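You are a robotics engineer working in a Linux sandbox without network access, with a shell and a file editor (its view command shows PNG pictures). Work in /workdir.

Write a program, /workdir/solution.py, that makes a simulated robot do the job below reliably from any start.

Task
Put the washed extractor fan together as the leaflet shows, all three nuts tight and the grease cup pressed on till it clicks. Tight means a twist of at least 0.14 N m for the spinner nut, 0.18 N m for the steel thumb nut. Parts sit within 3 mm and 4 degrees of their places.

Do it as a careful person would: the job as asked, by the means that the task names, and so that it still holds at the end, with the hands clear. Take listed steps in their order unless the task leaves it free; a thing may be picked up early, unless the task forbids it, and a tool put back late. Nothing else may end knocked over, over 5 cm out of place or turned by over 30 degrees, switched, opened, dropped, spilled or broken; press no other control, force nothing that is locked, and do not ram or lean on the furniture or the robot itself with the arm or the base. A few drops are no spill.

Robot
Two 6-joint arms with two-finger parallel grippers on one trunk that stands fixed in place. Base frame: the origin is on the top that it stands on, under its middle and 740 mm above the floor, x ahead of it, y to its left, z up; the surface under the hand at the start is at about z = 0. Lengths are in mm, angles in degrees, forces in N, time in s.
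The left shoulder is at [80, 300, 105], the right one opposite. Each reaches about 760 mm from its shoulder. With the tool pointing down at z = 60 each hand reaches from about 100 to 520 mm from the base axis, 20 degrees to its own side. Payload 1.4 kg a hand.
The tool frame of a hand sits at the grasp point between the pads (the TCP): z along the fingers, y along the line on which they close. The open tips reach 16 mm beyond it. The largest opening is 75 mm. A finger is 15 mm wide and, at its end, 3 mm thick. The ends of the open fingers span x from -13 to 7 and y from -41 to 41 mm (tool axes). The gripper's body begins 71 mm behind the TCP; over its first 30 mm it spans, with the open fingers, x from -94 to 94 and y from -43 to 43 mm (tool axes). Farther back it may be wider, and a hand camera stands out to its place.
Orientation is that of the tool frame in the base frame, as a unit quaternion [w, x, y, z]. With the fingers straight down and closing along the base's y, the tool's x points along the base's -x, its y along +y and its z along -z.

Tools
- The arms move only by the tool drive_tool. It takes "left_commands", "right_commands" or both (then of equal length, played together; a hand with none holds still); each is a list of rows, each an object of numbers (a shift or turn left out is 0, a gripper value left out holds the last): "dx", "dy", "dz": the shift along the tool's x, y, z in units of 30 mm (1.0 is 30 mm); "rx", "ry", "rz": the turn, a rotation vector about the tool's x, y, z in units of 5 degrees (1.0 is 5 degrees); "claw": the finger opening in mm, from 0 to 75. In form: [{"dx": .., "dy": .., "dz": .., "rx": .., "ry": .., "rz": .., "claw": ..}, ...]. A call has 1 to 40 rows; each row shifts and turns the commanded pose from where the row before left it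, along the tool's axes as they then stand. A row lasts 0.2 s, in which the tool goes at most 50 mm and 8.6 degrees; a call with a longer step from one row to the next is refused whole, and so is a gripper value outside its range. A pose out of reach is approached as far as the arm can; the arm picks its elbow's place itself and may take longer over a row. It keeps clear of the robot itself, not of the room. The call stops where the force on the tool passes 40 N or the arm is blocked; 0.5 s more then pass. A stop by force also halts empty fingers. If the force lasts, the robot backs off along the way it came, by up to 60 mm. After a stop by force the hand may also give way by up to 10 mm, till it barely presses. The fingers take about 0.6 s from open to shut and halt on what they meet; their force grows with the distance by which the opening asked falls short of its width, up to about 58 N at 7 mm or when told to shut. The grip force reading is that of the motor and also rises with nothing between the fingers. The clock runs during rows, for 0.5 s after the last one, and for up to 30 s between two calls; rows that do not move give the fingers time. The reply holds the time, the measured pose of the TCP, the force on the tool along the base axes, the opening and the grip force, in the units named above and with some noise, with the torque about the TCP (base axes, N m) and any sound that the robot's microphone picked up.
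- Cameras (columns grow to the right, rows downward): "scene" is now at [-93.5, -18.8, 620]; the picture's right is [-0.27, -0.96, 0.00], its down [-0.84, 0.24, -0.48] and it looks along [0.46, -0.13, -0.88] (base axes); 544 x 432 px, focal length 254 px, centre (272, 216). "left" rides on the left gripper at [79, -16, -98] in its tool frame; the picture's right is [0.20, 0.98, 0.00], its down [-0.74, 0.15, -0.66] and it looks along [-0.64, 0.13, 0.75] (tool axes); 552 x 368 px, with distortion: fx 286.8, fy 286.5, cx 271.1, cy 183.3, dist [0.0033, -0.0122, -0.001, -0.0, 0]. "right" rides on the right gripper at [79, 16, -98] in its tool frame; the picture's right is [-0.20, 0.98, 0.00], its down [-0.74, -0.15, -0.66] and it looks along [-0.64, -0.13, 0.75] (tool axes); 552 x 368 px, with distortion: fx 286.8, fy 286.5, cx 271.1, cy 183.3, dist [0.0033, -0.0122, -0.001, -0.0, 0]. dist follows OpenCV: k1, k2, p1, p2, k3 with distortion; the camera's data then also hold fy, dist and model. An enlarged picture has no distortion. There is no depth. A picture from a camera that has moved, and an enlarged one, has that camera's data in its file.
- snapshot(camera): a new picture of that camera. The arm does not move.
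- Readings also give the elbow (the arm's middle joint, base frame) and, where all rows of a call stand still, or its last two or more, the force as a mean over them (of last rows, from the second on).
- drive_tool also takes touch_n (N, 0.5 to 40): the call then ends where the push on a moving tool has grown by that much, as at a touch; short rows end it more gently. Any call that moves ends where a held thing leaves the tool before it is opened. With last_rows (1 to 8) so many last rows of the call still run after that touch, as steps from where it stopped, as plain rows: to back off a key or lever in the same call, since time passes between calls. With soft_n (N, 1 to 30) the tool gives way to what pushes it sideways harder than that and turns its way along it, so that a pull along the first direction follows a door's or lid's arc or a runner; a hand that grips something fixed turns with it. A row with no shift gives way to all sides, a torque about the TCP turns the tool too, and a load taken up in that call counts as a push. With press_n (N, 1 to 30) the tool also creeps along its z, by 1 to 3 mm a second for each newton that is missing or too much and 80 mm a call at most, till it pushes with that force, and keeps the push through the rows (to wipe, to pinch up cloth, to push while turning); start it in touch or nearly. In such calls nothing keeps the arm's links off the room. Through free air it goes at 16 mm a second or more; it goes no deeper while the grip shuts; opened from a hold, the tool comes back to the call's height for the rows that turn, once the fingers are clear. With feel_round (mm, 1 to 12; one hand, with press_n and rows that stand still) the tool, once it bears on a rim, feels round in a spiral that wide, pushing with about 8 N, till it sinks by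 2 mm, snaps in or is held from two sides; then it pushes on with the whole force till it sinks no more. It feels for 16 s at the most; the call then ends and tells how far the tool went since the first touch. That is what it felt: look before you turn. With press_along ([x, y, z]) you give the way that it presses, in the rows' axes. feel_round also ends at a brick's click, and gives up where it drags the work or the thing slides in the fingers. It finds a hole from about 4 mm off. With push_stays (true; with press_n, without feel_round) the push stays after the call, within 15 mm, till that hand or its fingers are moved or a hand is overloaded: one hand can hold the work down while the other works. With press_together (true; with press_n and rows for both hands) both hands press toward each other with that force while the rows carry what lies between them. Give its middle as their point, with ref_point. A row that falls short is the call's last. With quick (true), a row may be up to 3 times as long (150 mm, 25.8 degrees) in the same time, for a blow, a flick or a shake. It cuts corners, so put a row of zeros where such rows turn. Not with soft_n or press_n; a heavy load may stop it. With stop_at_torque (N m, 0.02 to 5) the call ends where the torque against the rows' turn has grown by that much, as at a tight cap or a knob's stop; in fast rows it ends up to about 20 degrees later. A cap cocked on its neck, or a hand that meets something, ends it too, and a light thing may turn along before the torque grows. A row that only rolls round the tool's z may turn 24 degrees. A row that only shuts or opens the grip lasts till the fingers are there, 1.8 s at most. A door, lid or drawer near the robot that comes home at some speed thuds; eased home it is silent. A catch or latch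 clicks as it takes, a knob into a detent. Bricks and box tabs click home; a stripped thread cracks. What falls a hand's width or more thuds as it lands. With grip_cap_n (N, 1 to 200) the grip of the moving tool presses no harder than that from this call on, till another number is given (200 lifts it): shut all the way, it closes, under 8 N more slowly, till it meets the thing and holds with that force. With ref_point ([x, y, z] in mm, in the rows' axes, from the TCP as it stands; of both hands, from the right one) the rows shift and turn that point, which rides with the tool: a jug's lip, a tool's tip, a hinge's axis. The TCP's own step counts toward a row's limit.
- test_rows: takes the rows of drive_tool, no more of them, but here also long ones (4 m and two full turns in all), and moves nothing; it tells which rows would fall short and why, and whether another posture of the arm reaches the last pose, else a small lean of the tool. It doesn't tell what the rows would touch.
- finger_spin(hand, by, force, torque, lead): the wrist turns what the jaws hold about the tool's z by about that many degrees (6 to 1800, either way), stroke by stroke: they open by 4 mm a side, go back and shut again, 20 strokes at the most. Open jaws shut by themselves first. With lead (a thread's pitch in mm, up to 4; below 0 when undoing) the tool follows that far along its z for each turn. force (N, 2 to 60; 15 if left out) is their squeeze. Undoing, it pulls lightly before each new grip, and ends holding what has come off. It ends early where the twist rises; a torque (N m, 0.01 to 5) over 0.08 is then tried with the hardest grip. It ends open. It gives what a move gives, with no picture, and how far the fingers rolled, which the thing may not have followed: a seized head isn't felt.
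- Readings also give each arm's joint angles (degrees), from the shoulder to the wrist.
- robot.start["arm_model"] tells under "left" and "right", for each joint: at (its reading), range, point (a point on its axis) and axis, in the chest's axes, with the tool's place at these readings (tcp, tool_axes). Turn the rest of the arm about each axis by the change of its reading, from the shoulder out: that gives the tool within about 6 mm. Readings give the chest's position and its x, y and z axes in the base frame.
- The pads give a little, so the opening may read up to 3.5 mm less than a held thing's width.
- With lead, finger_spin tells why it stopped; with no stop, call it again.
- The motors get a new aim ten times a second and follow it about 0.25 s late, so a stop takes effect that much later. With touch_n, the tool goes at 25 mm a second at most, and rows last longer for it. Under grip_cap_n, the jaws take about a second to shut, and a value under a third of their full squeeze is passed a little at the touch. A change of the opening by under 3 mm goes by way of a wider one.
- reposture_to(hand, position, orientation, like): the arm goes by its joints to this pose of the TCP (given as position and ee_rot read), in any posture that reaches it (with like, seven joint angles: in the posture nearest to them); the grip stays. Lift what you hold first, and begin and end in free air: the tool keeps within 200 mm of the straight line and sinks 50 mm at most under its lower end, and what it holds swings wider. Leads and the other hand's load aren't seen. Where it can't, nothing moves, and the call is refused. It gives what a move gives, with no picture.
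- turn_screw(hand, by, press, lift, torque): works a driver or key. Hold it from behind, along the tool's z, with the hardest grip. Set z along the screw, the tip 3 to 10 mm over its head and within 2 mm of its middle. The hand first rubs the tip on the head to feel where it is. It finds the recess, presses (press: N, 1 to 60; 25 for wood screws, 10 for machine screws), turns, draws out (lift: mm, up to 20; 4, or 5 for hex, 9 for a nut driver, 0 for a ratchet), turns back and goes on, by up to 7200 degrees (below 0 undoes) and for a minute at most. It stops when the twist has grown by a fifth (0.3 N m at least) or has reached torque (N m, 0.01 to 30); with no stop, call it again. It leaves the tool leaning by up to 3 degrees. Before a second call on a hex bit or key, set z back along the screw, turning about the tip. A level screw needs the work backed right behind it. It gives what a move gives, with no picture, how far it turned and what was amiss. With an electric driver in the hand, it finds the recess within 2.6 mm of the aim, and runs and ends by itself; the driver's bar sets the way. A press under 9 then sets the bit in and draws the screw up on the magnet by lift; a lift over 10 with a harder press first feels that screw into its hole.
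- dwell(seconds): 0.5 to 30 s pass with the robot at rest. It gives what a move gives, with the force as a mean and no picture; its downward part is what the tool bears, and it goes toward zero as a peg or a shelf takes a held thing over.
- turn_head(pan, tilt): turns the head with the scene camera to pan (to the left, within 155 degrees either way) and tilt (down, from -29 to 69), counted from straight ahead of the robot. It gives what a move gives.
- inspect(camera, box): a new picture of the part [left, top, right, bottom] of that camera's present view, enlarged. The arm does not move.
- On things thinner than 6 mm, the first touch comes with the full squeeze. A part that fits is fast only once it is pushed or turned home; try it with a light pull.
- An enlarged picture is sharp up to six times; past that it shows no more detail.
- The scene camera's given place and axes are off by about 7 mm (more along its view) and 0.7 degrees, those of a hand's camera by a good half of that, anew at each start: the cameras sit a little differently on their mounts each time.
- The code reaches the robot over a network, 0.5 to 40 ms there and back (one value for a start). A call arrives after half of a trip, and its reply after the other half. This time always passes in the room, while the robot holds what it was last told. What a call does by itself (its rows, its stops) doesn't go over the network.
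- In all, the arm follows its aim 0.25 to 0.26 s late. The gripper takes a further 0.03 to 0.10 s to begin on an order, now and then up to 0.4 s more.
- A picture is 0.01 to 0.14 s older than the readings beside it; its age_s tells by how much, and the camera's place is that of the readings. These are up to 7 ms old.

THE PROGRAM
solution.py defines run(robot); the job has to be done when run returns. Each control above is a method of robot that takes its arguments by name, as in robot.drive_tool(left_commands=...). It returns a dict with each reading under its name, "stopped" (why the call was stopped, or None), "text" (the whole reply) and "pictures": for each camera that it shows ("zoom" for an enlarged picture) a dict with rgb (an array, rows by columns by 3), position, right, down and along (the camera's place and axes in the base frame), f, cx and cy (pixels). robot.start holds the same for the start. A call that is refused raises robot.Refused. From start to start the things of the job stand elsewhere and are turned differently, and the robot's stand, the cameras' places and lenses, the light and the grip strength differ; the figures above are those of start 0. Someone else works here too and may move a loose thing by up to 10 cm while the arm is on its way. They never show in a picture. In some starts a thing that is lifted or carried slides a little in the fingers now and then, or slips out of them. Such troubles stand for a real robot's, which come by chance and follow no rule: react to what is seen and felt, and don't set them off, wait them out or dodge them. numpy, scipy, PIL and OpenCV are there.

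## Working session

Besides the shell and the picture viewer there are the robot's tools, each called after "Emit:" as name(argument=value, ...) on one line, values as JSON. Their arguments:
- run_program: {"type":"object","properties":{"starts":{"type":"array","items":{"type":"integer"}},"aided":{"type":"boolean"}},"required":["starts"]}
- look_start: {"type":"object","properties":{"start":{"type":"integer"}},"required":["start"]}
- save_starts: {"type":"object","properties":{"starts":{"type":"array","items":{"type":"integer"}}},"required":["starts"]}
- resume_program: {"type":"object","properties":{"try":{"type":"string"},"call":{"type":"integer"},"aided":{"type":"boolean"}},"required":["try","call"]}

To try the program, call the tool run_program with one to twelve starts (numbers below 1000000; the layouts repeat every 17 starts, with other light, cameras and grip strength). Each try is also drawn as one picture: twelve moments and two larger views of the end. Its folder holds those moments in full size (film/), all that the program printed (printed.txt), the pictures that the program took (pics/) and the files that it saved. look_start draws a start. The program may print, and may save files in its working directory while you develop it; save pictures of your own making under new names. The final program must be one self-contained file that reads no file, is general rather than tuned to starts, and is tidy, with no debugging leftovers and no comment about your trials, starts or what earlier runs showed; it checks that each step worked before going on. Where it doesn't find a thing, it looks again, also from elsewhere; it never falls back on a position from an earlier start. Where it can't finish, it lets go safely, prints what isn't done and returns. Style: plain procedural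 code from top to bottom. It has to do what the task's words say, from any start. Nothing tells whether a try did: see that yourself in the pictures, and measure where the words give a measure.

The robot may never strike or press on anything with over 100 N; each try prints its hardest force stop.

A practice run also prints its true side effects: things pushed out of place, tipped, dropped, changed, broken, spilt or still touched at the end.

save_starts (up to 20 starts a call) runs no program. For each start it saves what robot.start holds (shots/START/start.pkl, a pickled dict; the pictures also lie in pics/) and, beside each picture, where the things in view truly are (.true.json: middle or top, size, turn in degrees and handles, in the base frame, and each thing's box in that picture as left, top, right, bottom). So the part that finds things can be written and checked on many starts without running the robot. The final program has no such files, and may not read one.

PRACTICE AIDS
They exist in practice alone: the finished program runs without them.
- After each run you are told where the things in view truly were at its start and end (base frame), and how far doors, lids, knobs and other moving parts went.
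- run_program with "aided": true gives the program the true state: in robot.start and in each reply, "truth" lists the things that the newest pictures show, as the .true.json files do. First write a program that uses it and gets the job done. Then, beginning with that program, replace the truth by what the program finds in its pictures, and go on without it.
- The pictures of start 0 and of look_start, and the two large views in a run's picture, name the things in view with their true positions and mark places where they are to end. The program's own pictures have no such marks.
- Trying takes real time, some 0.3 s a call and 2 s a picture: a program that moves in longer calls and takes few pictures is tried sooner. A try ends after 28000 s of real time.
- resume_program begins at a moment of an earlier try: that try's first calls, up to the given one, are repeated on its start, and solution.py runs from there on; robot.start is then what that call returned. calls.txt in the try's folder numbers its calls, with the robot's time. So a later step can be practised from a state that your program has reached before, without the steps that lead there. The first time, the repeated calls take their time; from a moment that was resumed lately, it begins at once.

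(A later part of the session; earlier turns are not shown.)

Emit:
run_program(starts=[153,154,155,156,157,146,151,158,161,165], aided=true)

```text
start 153: the program ran to its end; ended at 1471 s after 1198 calls; force stops 0; side effects: none; picture: runs/041_start153/film.png
truly, at the start (base frame, mm): fan motor plate middle [253.0, -139.0, 68.0], turned 16.0 degrees; shaft spacer middle [96.0, -488.0, 5.0], turned 136.0 degrees; fan wheel middle [180.0, 127.0, 24.0], turned 88.0 degrees; fan cowl middle [434.0, 204.0, 53.0], turned -112.0 degrees; wire guard middle [348.0, -438.0, 18.0], turned -90.0 degrees; spinner nut middle [176.0, -495.0, 18.0], turned 157.0 degrees; steel thumb nut middle [10.0, -494.0, 8.0], turned 10.0 degrees; steel thumb nut middle [230.0, -523.0, 16.0], turned 17.0 degrees; grease cup middle [250.0, 250.0, 24.0], turned -53.0 degrees; fan leaflet middle [573.0, -193.0, 133.0], turned -88.0 degrees; blue prep board middle [288.0, -138.0, 4.0], turned -90.0 degrees
truly, at the end (base frame, mm): fan motor plate middle [253.0, -139.0, 68.0], turned 16.0 degrees; fan wheel middle [257.0, -137.0, 70.0], turned 26.0 degrees; fan cowl middle [253.0, -140.0, 65.0], turned -171.0 degrees; wire guard middle [253.0, -139.0, 120.0], turned 16.0 degrees; steel thumb nut middle [158.0, -165.0, 123.0], turned 165.0 degrees; steel thumb nut middle [348.0, -112.0, 123.0], turned 15.0 degrees; grease cup middle [253.0, -139.0, 131.0], turned -128.0 degrees
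Mishap: injected drop.
Fitted: spacer.
Mishap: injected drop.
Fitted: wheel.
Mishap: injected drop.
Fitted: spinner.
Mishap: injected drop.
Fitted: cowl.
Mishap: injected drop.
Fitted: guard.
Mishap: injected drop.
Fitted: thumb 1.
Mishap: injected drop.
Fitted: thumb 2.
Mishap: injected drop.
Fitted: cup.
The fan is put together.

start 154: the program ran to its end; ended at 1430 s after 1151 calls; force stops 0; side effects: none; picture: runs/041_start154/film.png
truly, at the start (base frame, mm): fan motor plate middle [236.0, 86.0, 68.0], turned 125.0 degrees; fan wheel middle [295.0, 505.0, 24.0], turned 171.0 degrees; fan cowl middle [478.0, 481.0, 53.0], turned 1.0 degrees; wire guard middle [389.0, -281.0, 18.0], turned -2.0 degrees; spinner nut middle [430.0, 7.0, 18.0], turned 13.0 degrees; steel thumb nut middle [120.0, -179.0, 8.0], turned 39.0 degrees; steel thumb nut middle [248.0, -319.0, 16.0], turned -80.0 degrees; grease cup middle [427.0, 274.0, 24.0], turned 91.0 degrees; blue prep board middle [338.0, 112.0, 4.0], turned -90.0 degrees; fan leaflet middle [627.0, 129.0, 133.0], turned -92.0 degrees
truly, at the end (base frame, mm): fan motor plate middle [236.0, 86.0, 68.0], turned 125.0 degrees; fan wheel middle [237.0, 90.0, 70.0], turned 80.0 degrees; fan cowl middle [236.0, 86.0, 65.0], turned -61.0 degrees; wire guard middle [235.0, 85.0, 120.0], turned 125.0 degrees; steel thumb nut middle [179.0, 167.0, 123.0], turned 127.0 degrees; steel thumb nut middle [293.0, 5.0, 123.0], turned -68.0 degrees; grease cup middle [235.0, 85.0, 131.0], turned 86.0 degrees
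Mishap: injected drop.
Fitted: spacer.
Mishap: injected drop.
Fitted: wheel.
Mishap: injected drop.
Fitted: spinner.
Mishap: injected drop.
Fitted: cowl.
Mishap: injected drop.
Fitted: guard.
Mishap: injected drop.
Fitted: thumb 1.
Mishap: injected drop.
Fitted: thumb 2.
Mishap: injected drop.
Fitted: cup.
The fan is put together.

start 155: the program ran to its end; ended at 1722 s after 1381 calls; force stops 0; side effects: none; picture: runs/041_start155/film.png
truly, at the start (base frame, mm): fan motor plate middle [404.0, 163.0, 68.0], turned -85.0 degrees; shaft spacer middle [122.0, 81.0, 5.0], turned 44.0 degrees; fan wheel middle [184.0, 443.0, 24.0], turned -108.0 degrees; fan cowl middle [429.0, 615.0, 53.0], turned 16.0 degrees; wire guard middle [441.0, -166.0, 18.0], turned -122.0 degrees; spinner nut middle [198.0, 138.0, 18.0], turned 155.0 degrees; steel thumb nut middle [211.0, -217.0, 16.0], turned 11.0 degrees; steel thumb nut middle [209.0, -63.0, 16.0], turned 135.0 degrees; grease cup middle [442.0, 366.0, 24.0], turned 165.0 degrees; blue prep board middle [338.0, 212.0, 4.0], turned -90.0 degrees; orange t-shirt middle [284.0, -642.0, 10.0], its own corners (two of the hem, then the upper outer ends) [[492.0, -809.0, 2.0], [489.0, -501.0, 14.0], [261.0, -527.0, 12.0], [259.0, -774.0, 4.0]], the middle of its top edge [83.0, -627.0, 13.0], 63% lying open
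truly, at the end (base frame, mm): fan motor plate middle [404.0, 163.0, 68.0], turned -85.0 degrees; fan wheel middle [400.0, 165.0, 70.0], turned 171.0 degrees; fan cowl middle [405.0, 163.0, 65.0], turned -24.0 degrees; wire guard middle [405.0, 162.0, 120.0], turned -85.0 degrees; spinner nut middle [404.0, 163.0, 97.0], turned -153.0 degrees; steel thumb nut middle [412.0, 64.0, 123.0], turned 14.0 degrees; steel thumb nut middle [396.0, 262.0, 123.0], turned -138.0 degrees; grease cup middle [405.0, 162.0, 131.0], turned 167.0 degrees
Mishap: the spacer is not where it was.
Mishap: injected drop.
Fitted: spacer.
Mishap: injected drop.
Fitted: wheel.
Mishap: injected drop.
Fitted: spinner.
Mishap: injected drop.
Fitted: cowl.
Mishap: injected drop.
Fitted: guard.
Mishap: injected drop.
Fitted: thumb 1.
Mishap: injected drop.
Fitted: thumb 2.
Mishap: injected drop.
Fitted: cup.
The fan is put together.

start 156: the program ran to its end; ended at 1725 s after 1302 calls; force stops 0; side effects: none; picture: runs/041_start156/film.png
truly, at the start (base frame, mm): fan motor plate middle [225.0, 101.0, 66.0], turned 167.0 degrees; shaft spacer middle [390.0, 174.0, 13.0], turned -90.0 degrees; fan wheel middle [226.0, 335.0, 24.0], turned 81.0 degrees; fan cowl middle [325.0, 524.0, 53.0], turned -167.0 degrees; wire guard middle [445.0, -262.0, 18.0], turned -59.0 degrees; spinner nut middle [200.0, -133.0, 18.0], turned 29.0 degrees; steel thumb nut middle [416.0, 60.0, 16.0], turned 43.0 degrees; steel thumb nut middle [124.0, -160.0, 8.0], turned 88.0 degrees; grease cup middle [496.0, 370.0, 24.0], turned -80.0 degrees; blue prep board middle [338.0, 112.0, 4.0], turned -90.0 degrees; fan leaflet middle [623.0, 112.0, 133.0], turned -90.0 degrees
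truly, at the end (base frame, mm): fan motor plate middle [224.0, 102.0, 66.0], turned 167.0 degrees; fan wheel middle [227.0, 100.0, 68.0], turned -13.0 degrees; fan cowl middle [225.0, 100.0, 62.0], turned 115.0 degrees; wire guard middle [222.0, 102.0, 118.0], turned -13.0 degrees; steel thumb nut middle [318.0, 79.0, 124.0], turned 63.0 degrees; steel thumb nut middle [126.0, 124.0, 117.0], turned -41.0 degrees; grease cup middle [221.0, 102.0, 129.0], turned -76.0 degrees
Mishap: injected drop.
Fitted: spacer.
Mishap: injected drop.
Fitted: wheel.
Mishap: injected drop.
Fitted: spinner.
Mishap: injected drop.
Fitted: cowl.
Mishap: injected drop.
Fitted: guard.
Mishap: injected drop.
Mishap: stopped in row 13 (right hand): the held thing left the tool; the commanded pose is now the measured one.
Fitted: thumb 1.
Mishap: injected drop.
Fitted: thumb 2.
Mishap: injected drop.
Fitted: cup.
The fan is put together.

start 157: the program ran to its end; ended at 1616 s after 1321 calls; force stops 0; side effects: none; picture: runs/041_start157/film.png
truly, at the start (base frame, mm): fan motor plate middle [348.0, 58.0, 68.0], turned -90.0 degrees; shaft spacer middle [141.0, 12.0, 5.0], turned -167.0 degrees; fan wheel middle [226.0, 293.0, 24.0], turned 69.0 degrees; fan cowl middle [474.0, 492.0, 50.0], turned 143.0 degrees; wire guard middle [489.0, -267.0, 18.0], turned 172.0 degrees; spinner nut middle [158.0, -200.0, 10.0], turned 18.0 degrees; steel thumb nut middle [193.0, -33.0, 16.0], turned 163.0 degrees; steel thumb nut middle [219.0, -103.0, 16.0], turned -13.0 degrees; grease cup middle [457.0, 232.0, 24.0], turned -95.0 degrees; blue prep board middle [348.0, 58.0, 4.0], turned -90.0 degrees; fan leaflet middle [627.0, 59.0, 133.0], turned -90.0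 degrees
truly, at the end (base frame, mm): fan motor plate middle [348.0, 59.0, 68.0], turned -90.0 degrees; fan wheel middle [352.0, 62.0, 70.0], turned 50.0 degrees; fan cowl middle [349.0, 58.0, 65.0], turned 82.0 degrees; wire guard middle [349.0, 58.0, 120.0], turned -90.0 degrees; spinner nut middle [348.0, 59.0, 97.0], turned 26.0 degrees; steel thumb nut middle [348.0, -40.0, 123.0], turned 81.0 degrees; steel thumb nut middle [349.0, 158.0, 123.0], turned 62.0 degrees; grease cup middle [349.0, 58.0, 131.0], turned -72.0 degrees
Mishap: injected drop.
Mishap: the spacer is not where it was.
Mishap: the fingers missed the spacer.
Fitted: spacer.
Mishap: the wheel is not where it was.
Mishap: injected drop.
Fitted: wheel.
Mishap: injected drop.
Fitted: spinner.
Mishap: injected drop.
Fitted: cowl.
Mishap: injected drop.
Fitted: guard.
Mishap: injected drop.
Fitted: thumb 1.
Mishap: injected drop.
Fitted: thumb 2.
Mishap: injected drop.
Fitted: cup.
The fan is put together.

start 146: the program ran to its end; ended at 1725 s after 1404 calls; force stops 0; side effects: none; picture: runs/041_start146/film.png
truly, at the start (base frame, mm): fan motor plate middle [375.0, 206.0, 68.0], turned 179.0 degrees; shaft spacer middle [237.0, -160.0, 13.0], turned 132.0 degrees; fan wheel middle [218.0, 417.0, 24.0], turned 23.0 degrees; fan cowl middle [486.0, 587.0, 53.0], turned 78.0 degrees; wire guard middle [449.0, -159.0, 18.0], turned -4.0 degrees; spinner nut middle [34.0, -85.0, 10.0], turned -91.0 degrees; steel thumb nut middle [294.0, 49.0, 16.0], turned 112.0 degrees; steel thumb nut middle [220.0, 116.0, 16.0], turned -127.0 degrees; grease cup middle [470.0, 415.0, 24.0], turned -163.0 degrees; blue prep board middle [345.0, 215.0, 4.0], turned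 -89.0 degrees; fan leaflet middle [624.0, 212.0, 133.0], turned -90.0 degrees; orange t-shirt middle [284.0, -642.0, 10.0], its own corners (two of the hem, then the upper outer ends) [[492.0, -809.0, 2.0], [489.0, -501.0, 14.0], [261.0, -527.0, 12.0], [259.0, -774.0, 4.0]], the middle of its top edge [83.0, -627.0, 13.0], 63% lying open
truly, at the end (base frame, mm): fan motor plate middle [375.0, 206.0, 68.0], turned 179.0 degrees; fan wheel middle [378.0, 203.0, 70.0], turned -21.0 degrees; fan cowl middle [375.0, 206.0, 65.0], turned 29.0 degrees; wire guard middle [375.0, 206.0, 120.0], turned -1.0 degrees; spinner nut middle [375.0, 206.0, 97.0], turned -172.0 degrees; steel thumb nut middle [474.0, 204.0, 123.0], turned 151.0 degrees; steel thumb nut middle [276.0, 208.0, 123.0], turned 166.0 degrees; grease cup middle [375.0, 206.0, 131.0], turned 175.0 degrees
Mishap: injected drop.
Fitted: spacer.
Mishap: injected drop.
Fitted: wheel.
Mishap: injected drop.
Fitted: spinner.
Mishap: injected drop.
Fitted: cowl.
Mishap: injected drop.
Fitted: guard.
Mishap: injected drop.
Fitted: thumb 1.
Mishap: injected drop.
Fitted: thumb 2.
Mishap: injected drop.
Fitted: cup.
The fan is put together.

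start 151: the program ran to its end; ended at 2626 s after 1963 calls; force stops 0; side effects: none; picture: runs/041_start151/film.png
truly, at the start (base frame, mm): fan motor plate middle [338.0, 112.0, 68.0], turned -90.0 degrees; shaft spacer middle [143.0, 98.0, 5.0], turned -7.0 degrees; fan wheel middle [280.0, 327.0, 24.0], turned -90.0 degrees; fan cowl middle [499.0, 488.0, 52.0], turned -94.0 degrees; wire guard middle [382.0, -271.0, 18.0], turned -72.0 degrees; spinner nut middle [414.0, -61.0, 18.0], turned 13.0 degrees; steel thumb nut middle [169.0, -229.0, 11.0], turned 155.0 degrees; steel thumb nut middle [161.0, 42.0, 11.0], turned 90.0 degrees; grease cup middle [451.0, 320.0, 24.0], turned 174.0 degrees; blue prep board middle [338.0, 112.0, 4.0], turned -90.0 degrees; fan leaflet middle [614.0, 102.0, 133.0], turned -90.0 degrees
truly, at the end (base frame, mm): fan motor plate middle [338.0, 112.0, 68.0], turned -90.0 degrees; fan wheel middle [335.0, 109.0, 70.0], turned -122.0 degrees; fan cowl middle [338.0, 111.0, 65.0], turned -134.0 degrees; wire guard middle [339.0, 111.0, 120.0], turned -90.0 degrees; spinner nut middle [338.0, 112.0, 97.0], turned -107.0 degrees; steel thumb nut middle [338.0, 211.0, 123.0], turned -132.0 degrees; steel thumb nut middle [338.0, 13.0, 123.0], turned 52.0 degrees; grease cup middle [458.0, 226.0, 30.0], turned 83.0 degrees; blue prep board middle [338.0, 112.0, 4.0], turned -90.0 degrees; fan leaflet middle [617.0, 102.0, 133.0], turned -91.0 degrees
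Mishap: injected drop.
Fitted: spacer.
Mishap: injected drop.
Mishap: the wheel is not where it was.
Fitted: wheel.
Mishap: injected drop.
Mishap: the spinner lies otherwise than it seemed.
Mishap: the spinner lies otherwise than it seemed.
Mishap: stopped in row 10 (left hand): the held thing left the tool; the commanded pose is now the measured one.
Fitted: spinner.
Mishap: injected drop.
Fitted: cowl.
Mishap: injected drop.
Fitted: guard.
Mishap: injected drop.
Mishap: stopped in row 9 (left hand): the held thing left the tool; the commanded pose is now the measured one.
Mishap: stopped in row 9 (left hand): the held thing left the tool; the commanded pose is now the measured one.
Mishap: stopped in row 1 (left hand): the held thing left the tool; the commanded pose is now the measured one.
Fitted: thumb 1.
Mishap: injected drop.
Mishap: the thumb 2 has left the fingers.
While backing off: stopped in row 1 (left hand): the held thing left the tool; the commanded pose is now the measured one.
Fitted: thumb 2.
Mishap: injected drop.
CRASH

start 158: the program ran to its end; ended at 1430 s after 1145 calls; force stops 0; side effects: none; picture: runs/041_start158/film.png
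truly, at the start (base frame, mm): fan motor plate middle [302.0, 271.0, 68.0], turned 92.0 degrees; shaft spacer middle [168.0, 225.0, 13.0], turned -55.0 degrees; fan wheel middle [174.0, 512.0, 24.0], turned 54.0 degrees; fan cowl middle [458.0, 616.0, 53.0], turned 119.0 degrees; wire guard middle [419.0, -95.0, 18.0], turned 90.0 degrees; spinner nut middle [439.0, 225.0, 18.0], turned 17.0 degrees; steel thumb nut middle [288.0, -157.0, 16.0], turned -94.0 degrees; steel thumb nut middle [173.0, 96.0, 16.0], turned -120.0 degrees; grease cup middle [332.0, 444.0, 24.0], turned -161.0 degrees; blue prep board middle [322.0, 255.0, 4.0], turned -87.0 degrees; fan leaflet middle [623.0, 227.0, 133.0], turned -88.0 degrees; orange t-shirt middle [284.0, -642.0, 10.0], its own corners (two of the hem, then the upper outer ends) [[492.0, -809.0, 2.0], [489.0, -501.0, 14.0], [261.0, -527.0, 12.0], [259.0, -774.0, 4.0]], the middle of its top edge [83.0, -627.0, 13.0], 63% lying open
truly, at the end (base frame, mm): fan motor plate middle [302.0, 271.0, 68.0], turned 91.0 degrees; fan wheel middle [307.0, 269.0, 70.0], turned -18.0 degrees; fan cowl middle [303.0, 272.0, 65.0], turned 68.0 degrees; wire guard middle [302.0, 270.0, 120.0], turned 92.0 degrees; spinner nut middle [302.0, 271.0, 97.0], turned 93.0 degrees; steel thumb nut middle [305.0, 172.0, 123.0], turned -70.0 degrees; steel thumb nut middle [300.0, 370.0, 123.0], turned -90.0 degrees; grease cup middle [302.0, 270.0, 131.0], turned -89.0 degrees; blue prep board middle [322.0, 255.0, 4.0], turned -87.0 degrees
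Mishap: injected drop.
Fitted: spacer.
Mishap: injected drop.
Fitted: wheel.
Mishap: injected drop.
Fitted: spinner.
Mishap: injected drop.
Fitted: cowl.
Mishap: injected drop.
Fitted: guard.
Mishap: injected drop.
Fitted: thumb 1.
Mishap: injected drop.
Fitted: thumb 2.
Mishap: injected drop.
Fitted: cup.
The fan is put together.

start 161: the program ran to its end; ended at 2077 s after 1552 calls; force stops 0; side effects: none; picture: runs/041_start161/film.png
truly, at the start (base frame, mm): fan motor plate middle [246.0, 70.0, 68.0], turned 167.0 degrees; shaft spacer middle [363.0, -86.0, 13.0], turned 17.0 degrees; fan wheel middle [227.0, 358.0, 24.0], turned 143.0 degrees; fan cowl middle [466.0, 465.0, 53.0], turned 23.0 degrees; wire guard middle [349.0, -258.0, 18.0], turned 83.0 degrees; spinner nut middle [437.0, 15.0, 18.0], turned 133.0 degrees; steel thumb nut middle [170.0, -120.0, 16.0], turned -169.0 degrees; steel thumb nut middle [174.0, -188.0, 16.0], turned 110.0 degrees; grease cup middle [386.0, 292.0, 24.0], turned 46.0 degrees; blue prep board middle [325.0, 93.0, 4.0], turned -91.0 degrees; fan leaflet middle [631.0, 42.0, 133.0], turned -89.0 degrees
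truly, at the end (base frame, mm): fan motor plate middle [246.0, 71.0, 68.0], turned 167.0 degrees; fan wheel middle [250.0, 72.0, 70.0], turned 19.0 degrees; fan cowl middle [245.0, 72.0, 65.0], turned -40.0 degrees; wire guard middle [245.0, 71.0, 120.0], turned 167.0 degrees; spinner nut middle [246.0, 71.0, 97.0], turned 149.0 degrees; steel thumb nut middle [150.0, 93.0, 123.0], turned -77.0 degrees; steel thumb nut middle [343.0, 49.0, 123.0], turned 104.0 degrees; grease cup middle [245.0, 71.0, 131.0], turned 66.0 degrees
Mishap: injected drop.
Fitted: spacer.
Mishap: injected drop.
Fitted: wheel.
Mishap: injected drop.
Mishap: the fingers missed the spinner.
Fitted: spinner.
Mishap: injected drop.
Fitted: cowl.
Mishap: injected drop.
Fitted: guard.
Mishap: injected drop.
Fitted: thumb 1.
Mishap: injected drop.
Fitted: thumb 2.
Mishap: injected drop.
Fitted: cup.
The fan is put together.

start 165: the program ran to its end; ended at 1468 s after 1195 calls; force stops 0; side effects: none; picture: runs/041_start165/film.png
truly, at the start (base frame, mm): fan motor plate middle [274.0, 200.0, 68.0], turned 20.0 degrees; shaft spacer middle [188.0, -96.0, 13.0], turned 2.0 degrees; fan wheel middle [174.0, 483.0, 24.0], turned -135.0 degrees; fan cowl middle [415.0, 525.0, 53.0], turned 97.0 degrees; wire guard middle [410.0, -196.0, 18.0], turned -7.0 degrees; spinner nut middle [179.0, -163.0, 18.0], turned -114.0 degrees; steel thumb nut middle [261.0, -224.0, 16.0], turned 102.0 degrees; steel thumb nut middle [288.0, -59.0, 16.0], turned -47.0 degrees; grease cup middle [408.0, 375.0, 24.0], turned 3.0 degrees; blue prep board middle [325.0, 201.0, 4.0], turned -89.0 degrees; fan leaflet middle [619.0, 168.0, 133.0], turned -91.0 degrees; orange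 t-shirt middle [284.0, -642.0, 10.0], its own corners (two of the hem, then the upper outer ends) [[492.0, -809.0, 2.0], [489.0, -501.0, 14.0], [261.0, -527.0, 12.0], [259.0, -774.0, 4.0]], the middle of its top edge [83.0, -627.0, 13.0], 63% lying open
truly, at the end (base frame, mm): fan motor plate middle [273.0, 200.0, 68.0], turned 20.0 degrees; fan wheel middle [271.0, 204.0, 70.0], turned 134.0 degrees; fan cowl middle [275.0, 200.0, 65.0], turned 36.0 degrees; wire guard middle [273.0, 200.0, 120.0], turned -160.0 degrees; spinner nut middle [273.0, 200.0, 97.0], turned -34.0 degrees; steel thumb nut middle [180.0, 166.0, 123.0], turned 95.0 degrees; steel thumb nut middle [366.0, 234.0, 123.0], turned -54.0 degrees; grease cup middle [273.0, 200.0, 131.0], turned 24.0 degrees
Mishap: the spacer is not where it was.
Mishap: injected drop.
Fitted: spacer.
Mishap: injected drop.
Fitted: wheel.
Mishap: injected drop.
Fitted: spinner.
Mishap: injected drop.
Fitted: cowl.
Mishap: injected drop.
Fitted: guard.
Mishap: injected drop.
Fitted: thumb 1.
Mishap: injected drop.
Fitted: thumb 2.
Mishap: injected drop.
Fitted: cup.
The fan is put together.
```

```bash
cd /workdir && grep -h "rose " runs/041*/log.txt | head -80; cat src/build.sh; diff -r src dev/src_bak8 | head
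```

```text
[166 158s]    rose spacer 16.99 22
[201 192s]    rose spacer 17.54 22
[257 255s]    rose wheel 20.48 22
[292 305s]    rose wheel 20.46 22
[345 360s]    rose spinner 18.30 22
[378 398s]    rose spinner 20.99 22
[413 432s]    rose spinner 19.21 22
[551 648s]    rose cowl 21.64 22
[586 717s]    rose cowl 19.57 22
[639 766s]    rose guard 19.69 22
[672 803s]    rose guard 15.56 22
[706 838s]    rose guard 17.42 22
[763 888s]    rose thumb 1 20.17 22
[823 966s]    rose thumb 1 20.28 22
[856 1003s]    rose thumb 1 19.90 22
[1004 1235s]    rose thumb 2 19.00 22
[1049 1277s]    rose thumb 2 21.75 22
[1116 1368s]    rose thumb 2 22.55 22
[1154 1413s]    rose thumb 2 19.18 22
[1335 1662s]    rose cup 18.76 22
[1371 1692s]    rose cup 18.31 22
[169 162s]    rose spacer 20.52 22
[203 194s]    rose spacer 21.46 22
[257 256s]    rose wheel 19.80 22
[316 334s]    rose wheel 17.80 22
[370 386s]    rose spinner 21.61 22
[653 901s]    rose wheel 61.01 63.97
[688 945s]    rose spinner 18.25 22
[724 996s]    rose wheel 19.74 22
[758 1037s]    rose wheel 19.11 22
[812 1085s]    rose spinner 18.96 22
[954 1317s]    rose cowl 20.88 22
[988 1380s]    rose cowl 19.82 22
[1021 1418s]    rose cowl 19.02 22
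[1081 1475s]    rose guard 20.10 22
[1115 1513s]    rose guard 19.26 22
[1173 1578s]    rose thumb 1 20.82 22
[1208 1616s]    rose thumb 1 20.23 22
[1244 1653s]    rose thumb 1 20.82 22
[1277 1692s]    rose thumb 1 22.17 22
[1313 1736s]    rose thumb 1 20.44 22
[1346 1775s]    rose thumb 1 20.32 22
[1402 1866s]    rose thumb 1 21.62 22
[1437 1904s]    rose thumb 1 19.25 22
[1603 2142s]    rose thumb 2 19.96 22
[1637 2180s]    rose thumb 2 19.31 22
[1675 2221s]    rose thumb 2 24.39 22
[1711 2259s]    rose thumb 2 21.02 22
[1770 2341s]    rose thumb 2 20.35 22
[1804 2381s]    rose thumb 2 19.02 22
[1958 2620s]    rose cup 17.09 22
[182 170s]    rose spacer 20.38 22
[216 202s]    rose spacer 20.59 22
[269 264s]    rose wheel 20.87 22
[304 319s]    rose wheel 17.31 22
[340 369s]    rose wheel 18.83 22
[393 418s]    rose spinner 21.14 22
[428 452s]    rose spinner 19.33 22
[564 667s]    rose cowl 20.52 22
[599 707s]    rose cowl 19.34 22
[653 761s]    rose guard 20.48 22
[687 796s]    rose guard 19.57 22
[741 844s]    rose thumb 1 19.95 22
[775 878s]    rose thumb 1 20.99 22
[929 1112s]    rose thumb 2 19.68 22
[966 1152s]    rose thumb 2 20.18 22
[1126 1398s]    rose cup 21.41 22
[1164 1436s]    rose cup 19.67 22
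[167 157s]    rose spacer 20.49 22
[200 188s]    rose spacer 21.40 22
[254 251s]    rose wheel 18.19 22
[290 312s]    rose wheel 18.31 22
[346 366s]    rose spinner 21.53 22
[391 410s]    rose spinner 27.62 22
[528 640s]    rose cowl 22.02 22
[562 688s]    rose cowl 22.36 22
[618 739s]    rose guard 18.52 22
[652 773s]    rose guard 19.23 22
[714 834s]    rose thumb 1 34.81 22
[748 876s]    rose thumb 1 18.66 22
#!/bin/bash
# build.sh [final | extra files...]
cd /workdir/src
if [ "$1" = final ]; then cat [0-9]*.py | grep -v '#DBG' > ../solution.py
else cat [0-9]*.py dbg.py > ../dev/lib.py; cat [0-9]*.py dbg.py "$@" > ../solution.py; fi
python3 ../tools/lint.py && wc -l ../solution.py; date
```

```bash
cd /workdir; ls; ls src dev
```

```text
__pycache__
dev
pics
runs
shots
solution.py
src
start0
tools
dev:
ba.py
cal2.pkl
d1.py
d2.py
d3.py
d4.py
d5.py
d6.py
d7.py
d8.py
d9.py
devtools.py
devutil.py
drops.py
e.py
e1.py
e2.py
final_033.py
hp.py
kin.py
lib.py
m1.py
m2.py
m3.py
m4.py
m5.py
m6.py
m7.py
meas.pkl
models0.py
old
p1.py
p2.py
p3.py
plan_all.py
poses1.pkl
poses2.pkl
s1.py
s2.py
s3.py
s4.py
s5.py
s6.py
s7.py
src_bak1
src_bak2
src_bak3
src_bak4
src_bak5
src_bak6
src_bak7
src_bak8
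t.py
t1.py
t10.py
t11.py
t12.py
t13.py
t14.py
t15.py
t16.py
t17.py
t2.py
t3.py
t4.py
t5.py
t6.py
t7.py
t8.py
t9.py
vis0.py

src:
10_geom.py
20_models.py
30_vision.py
40_motion.py
50_calib.py
55_rest.py
60_survey.py
70_handle.py
80_fit.py
90_run.py
build.sh
dbg.py
x_drop.py
x_full.py
x_nut.py
x_res.py
x_short.py
x_t6.py
x_undo.py
```

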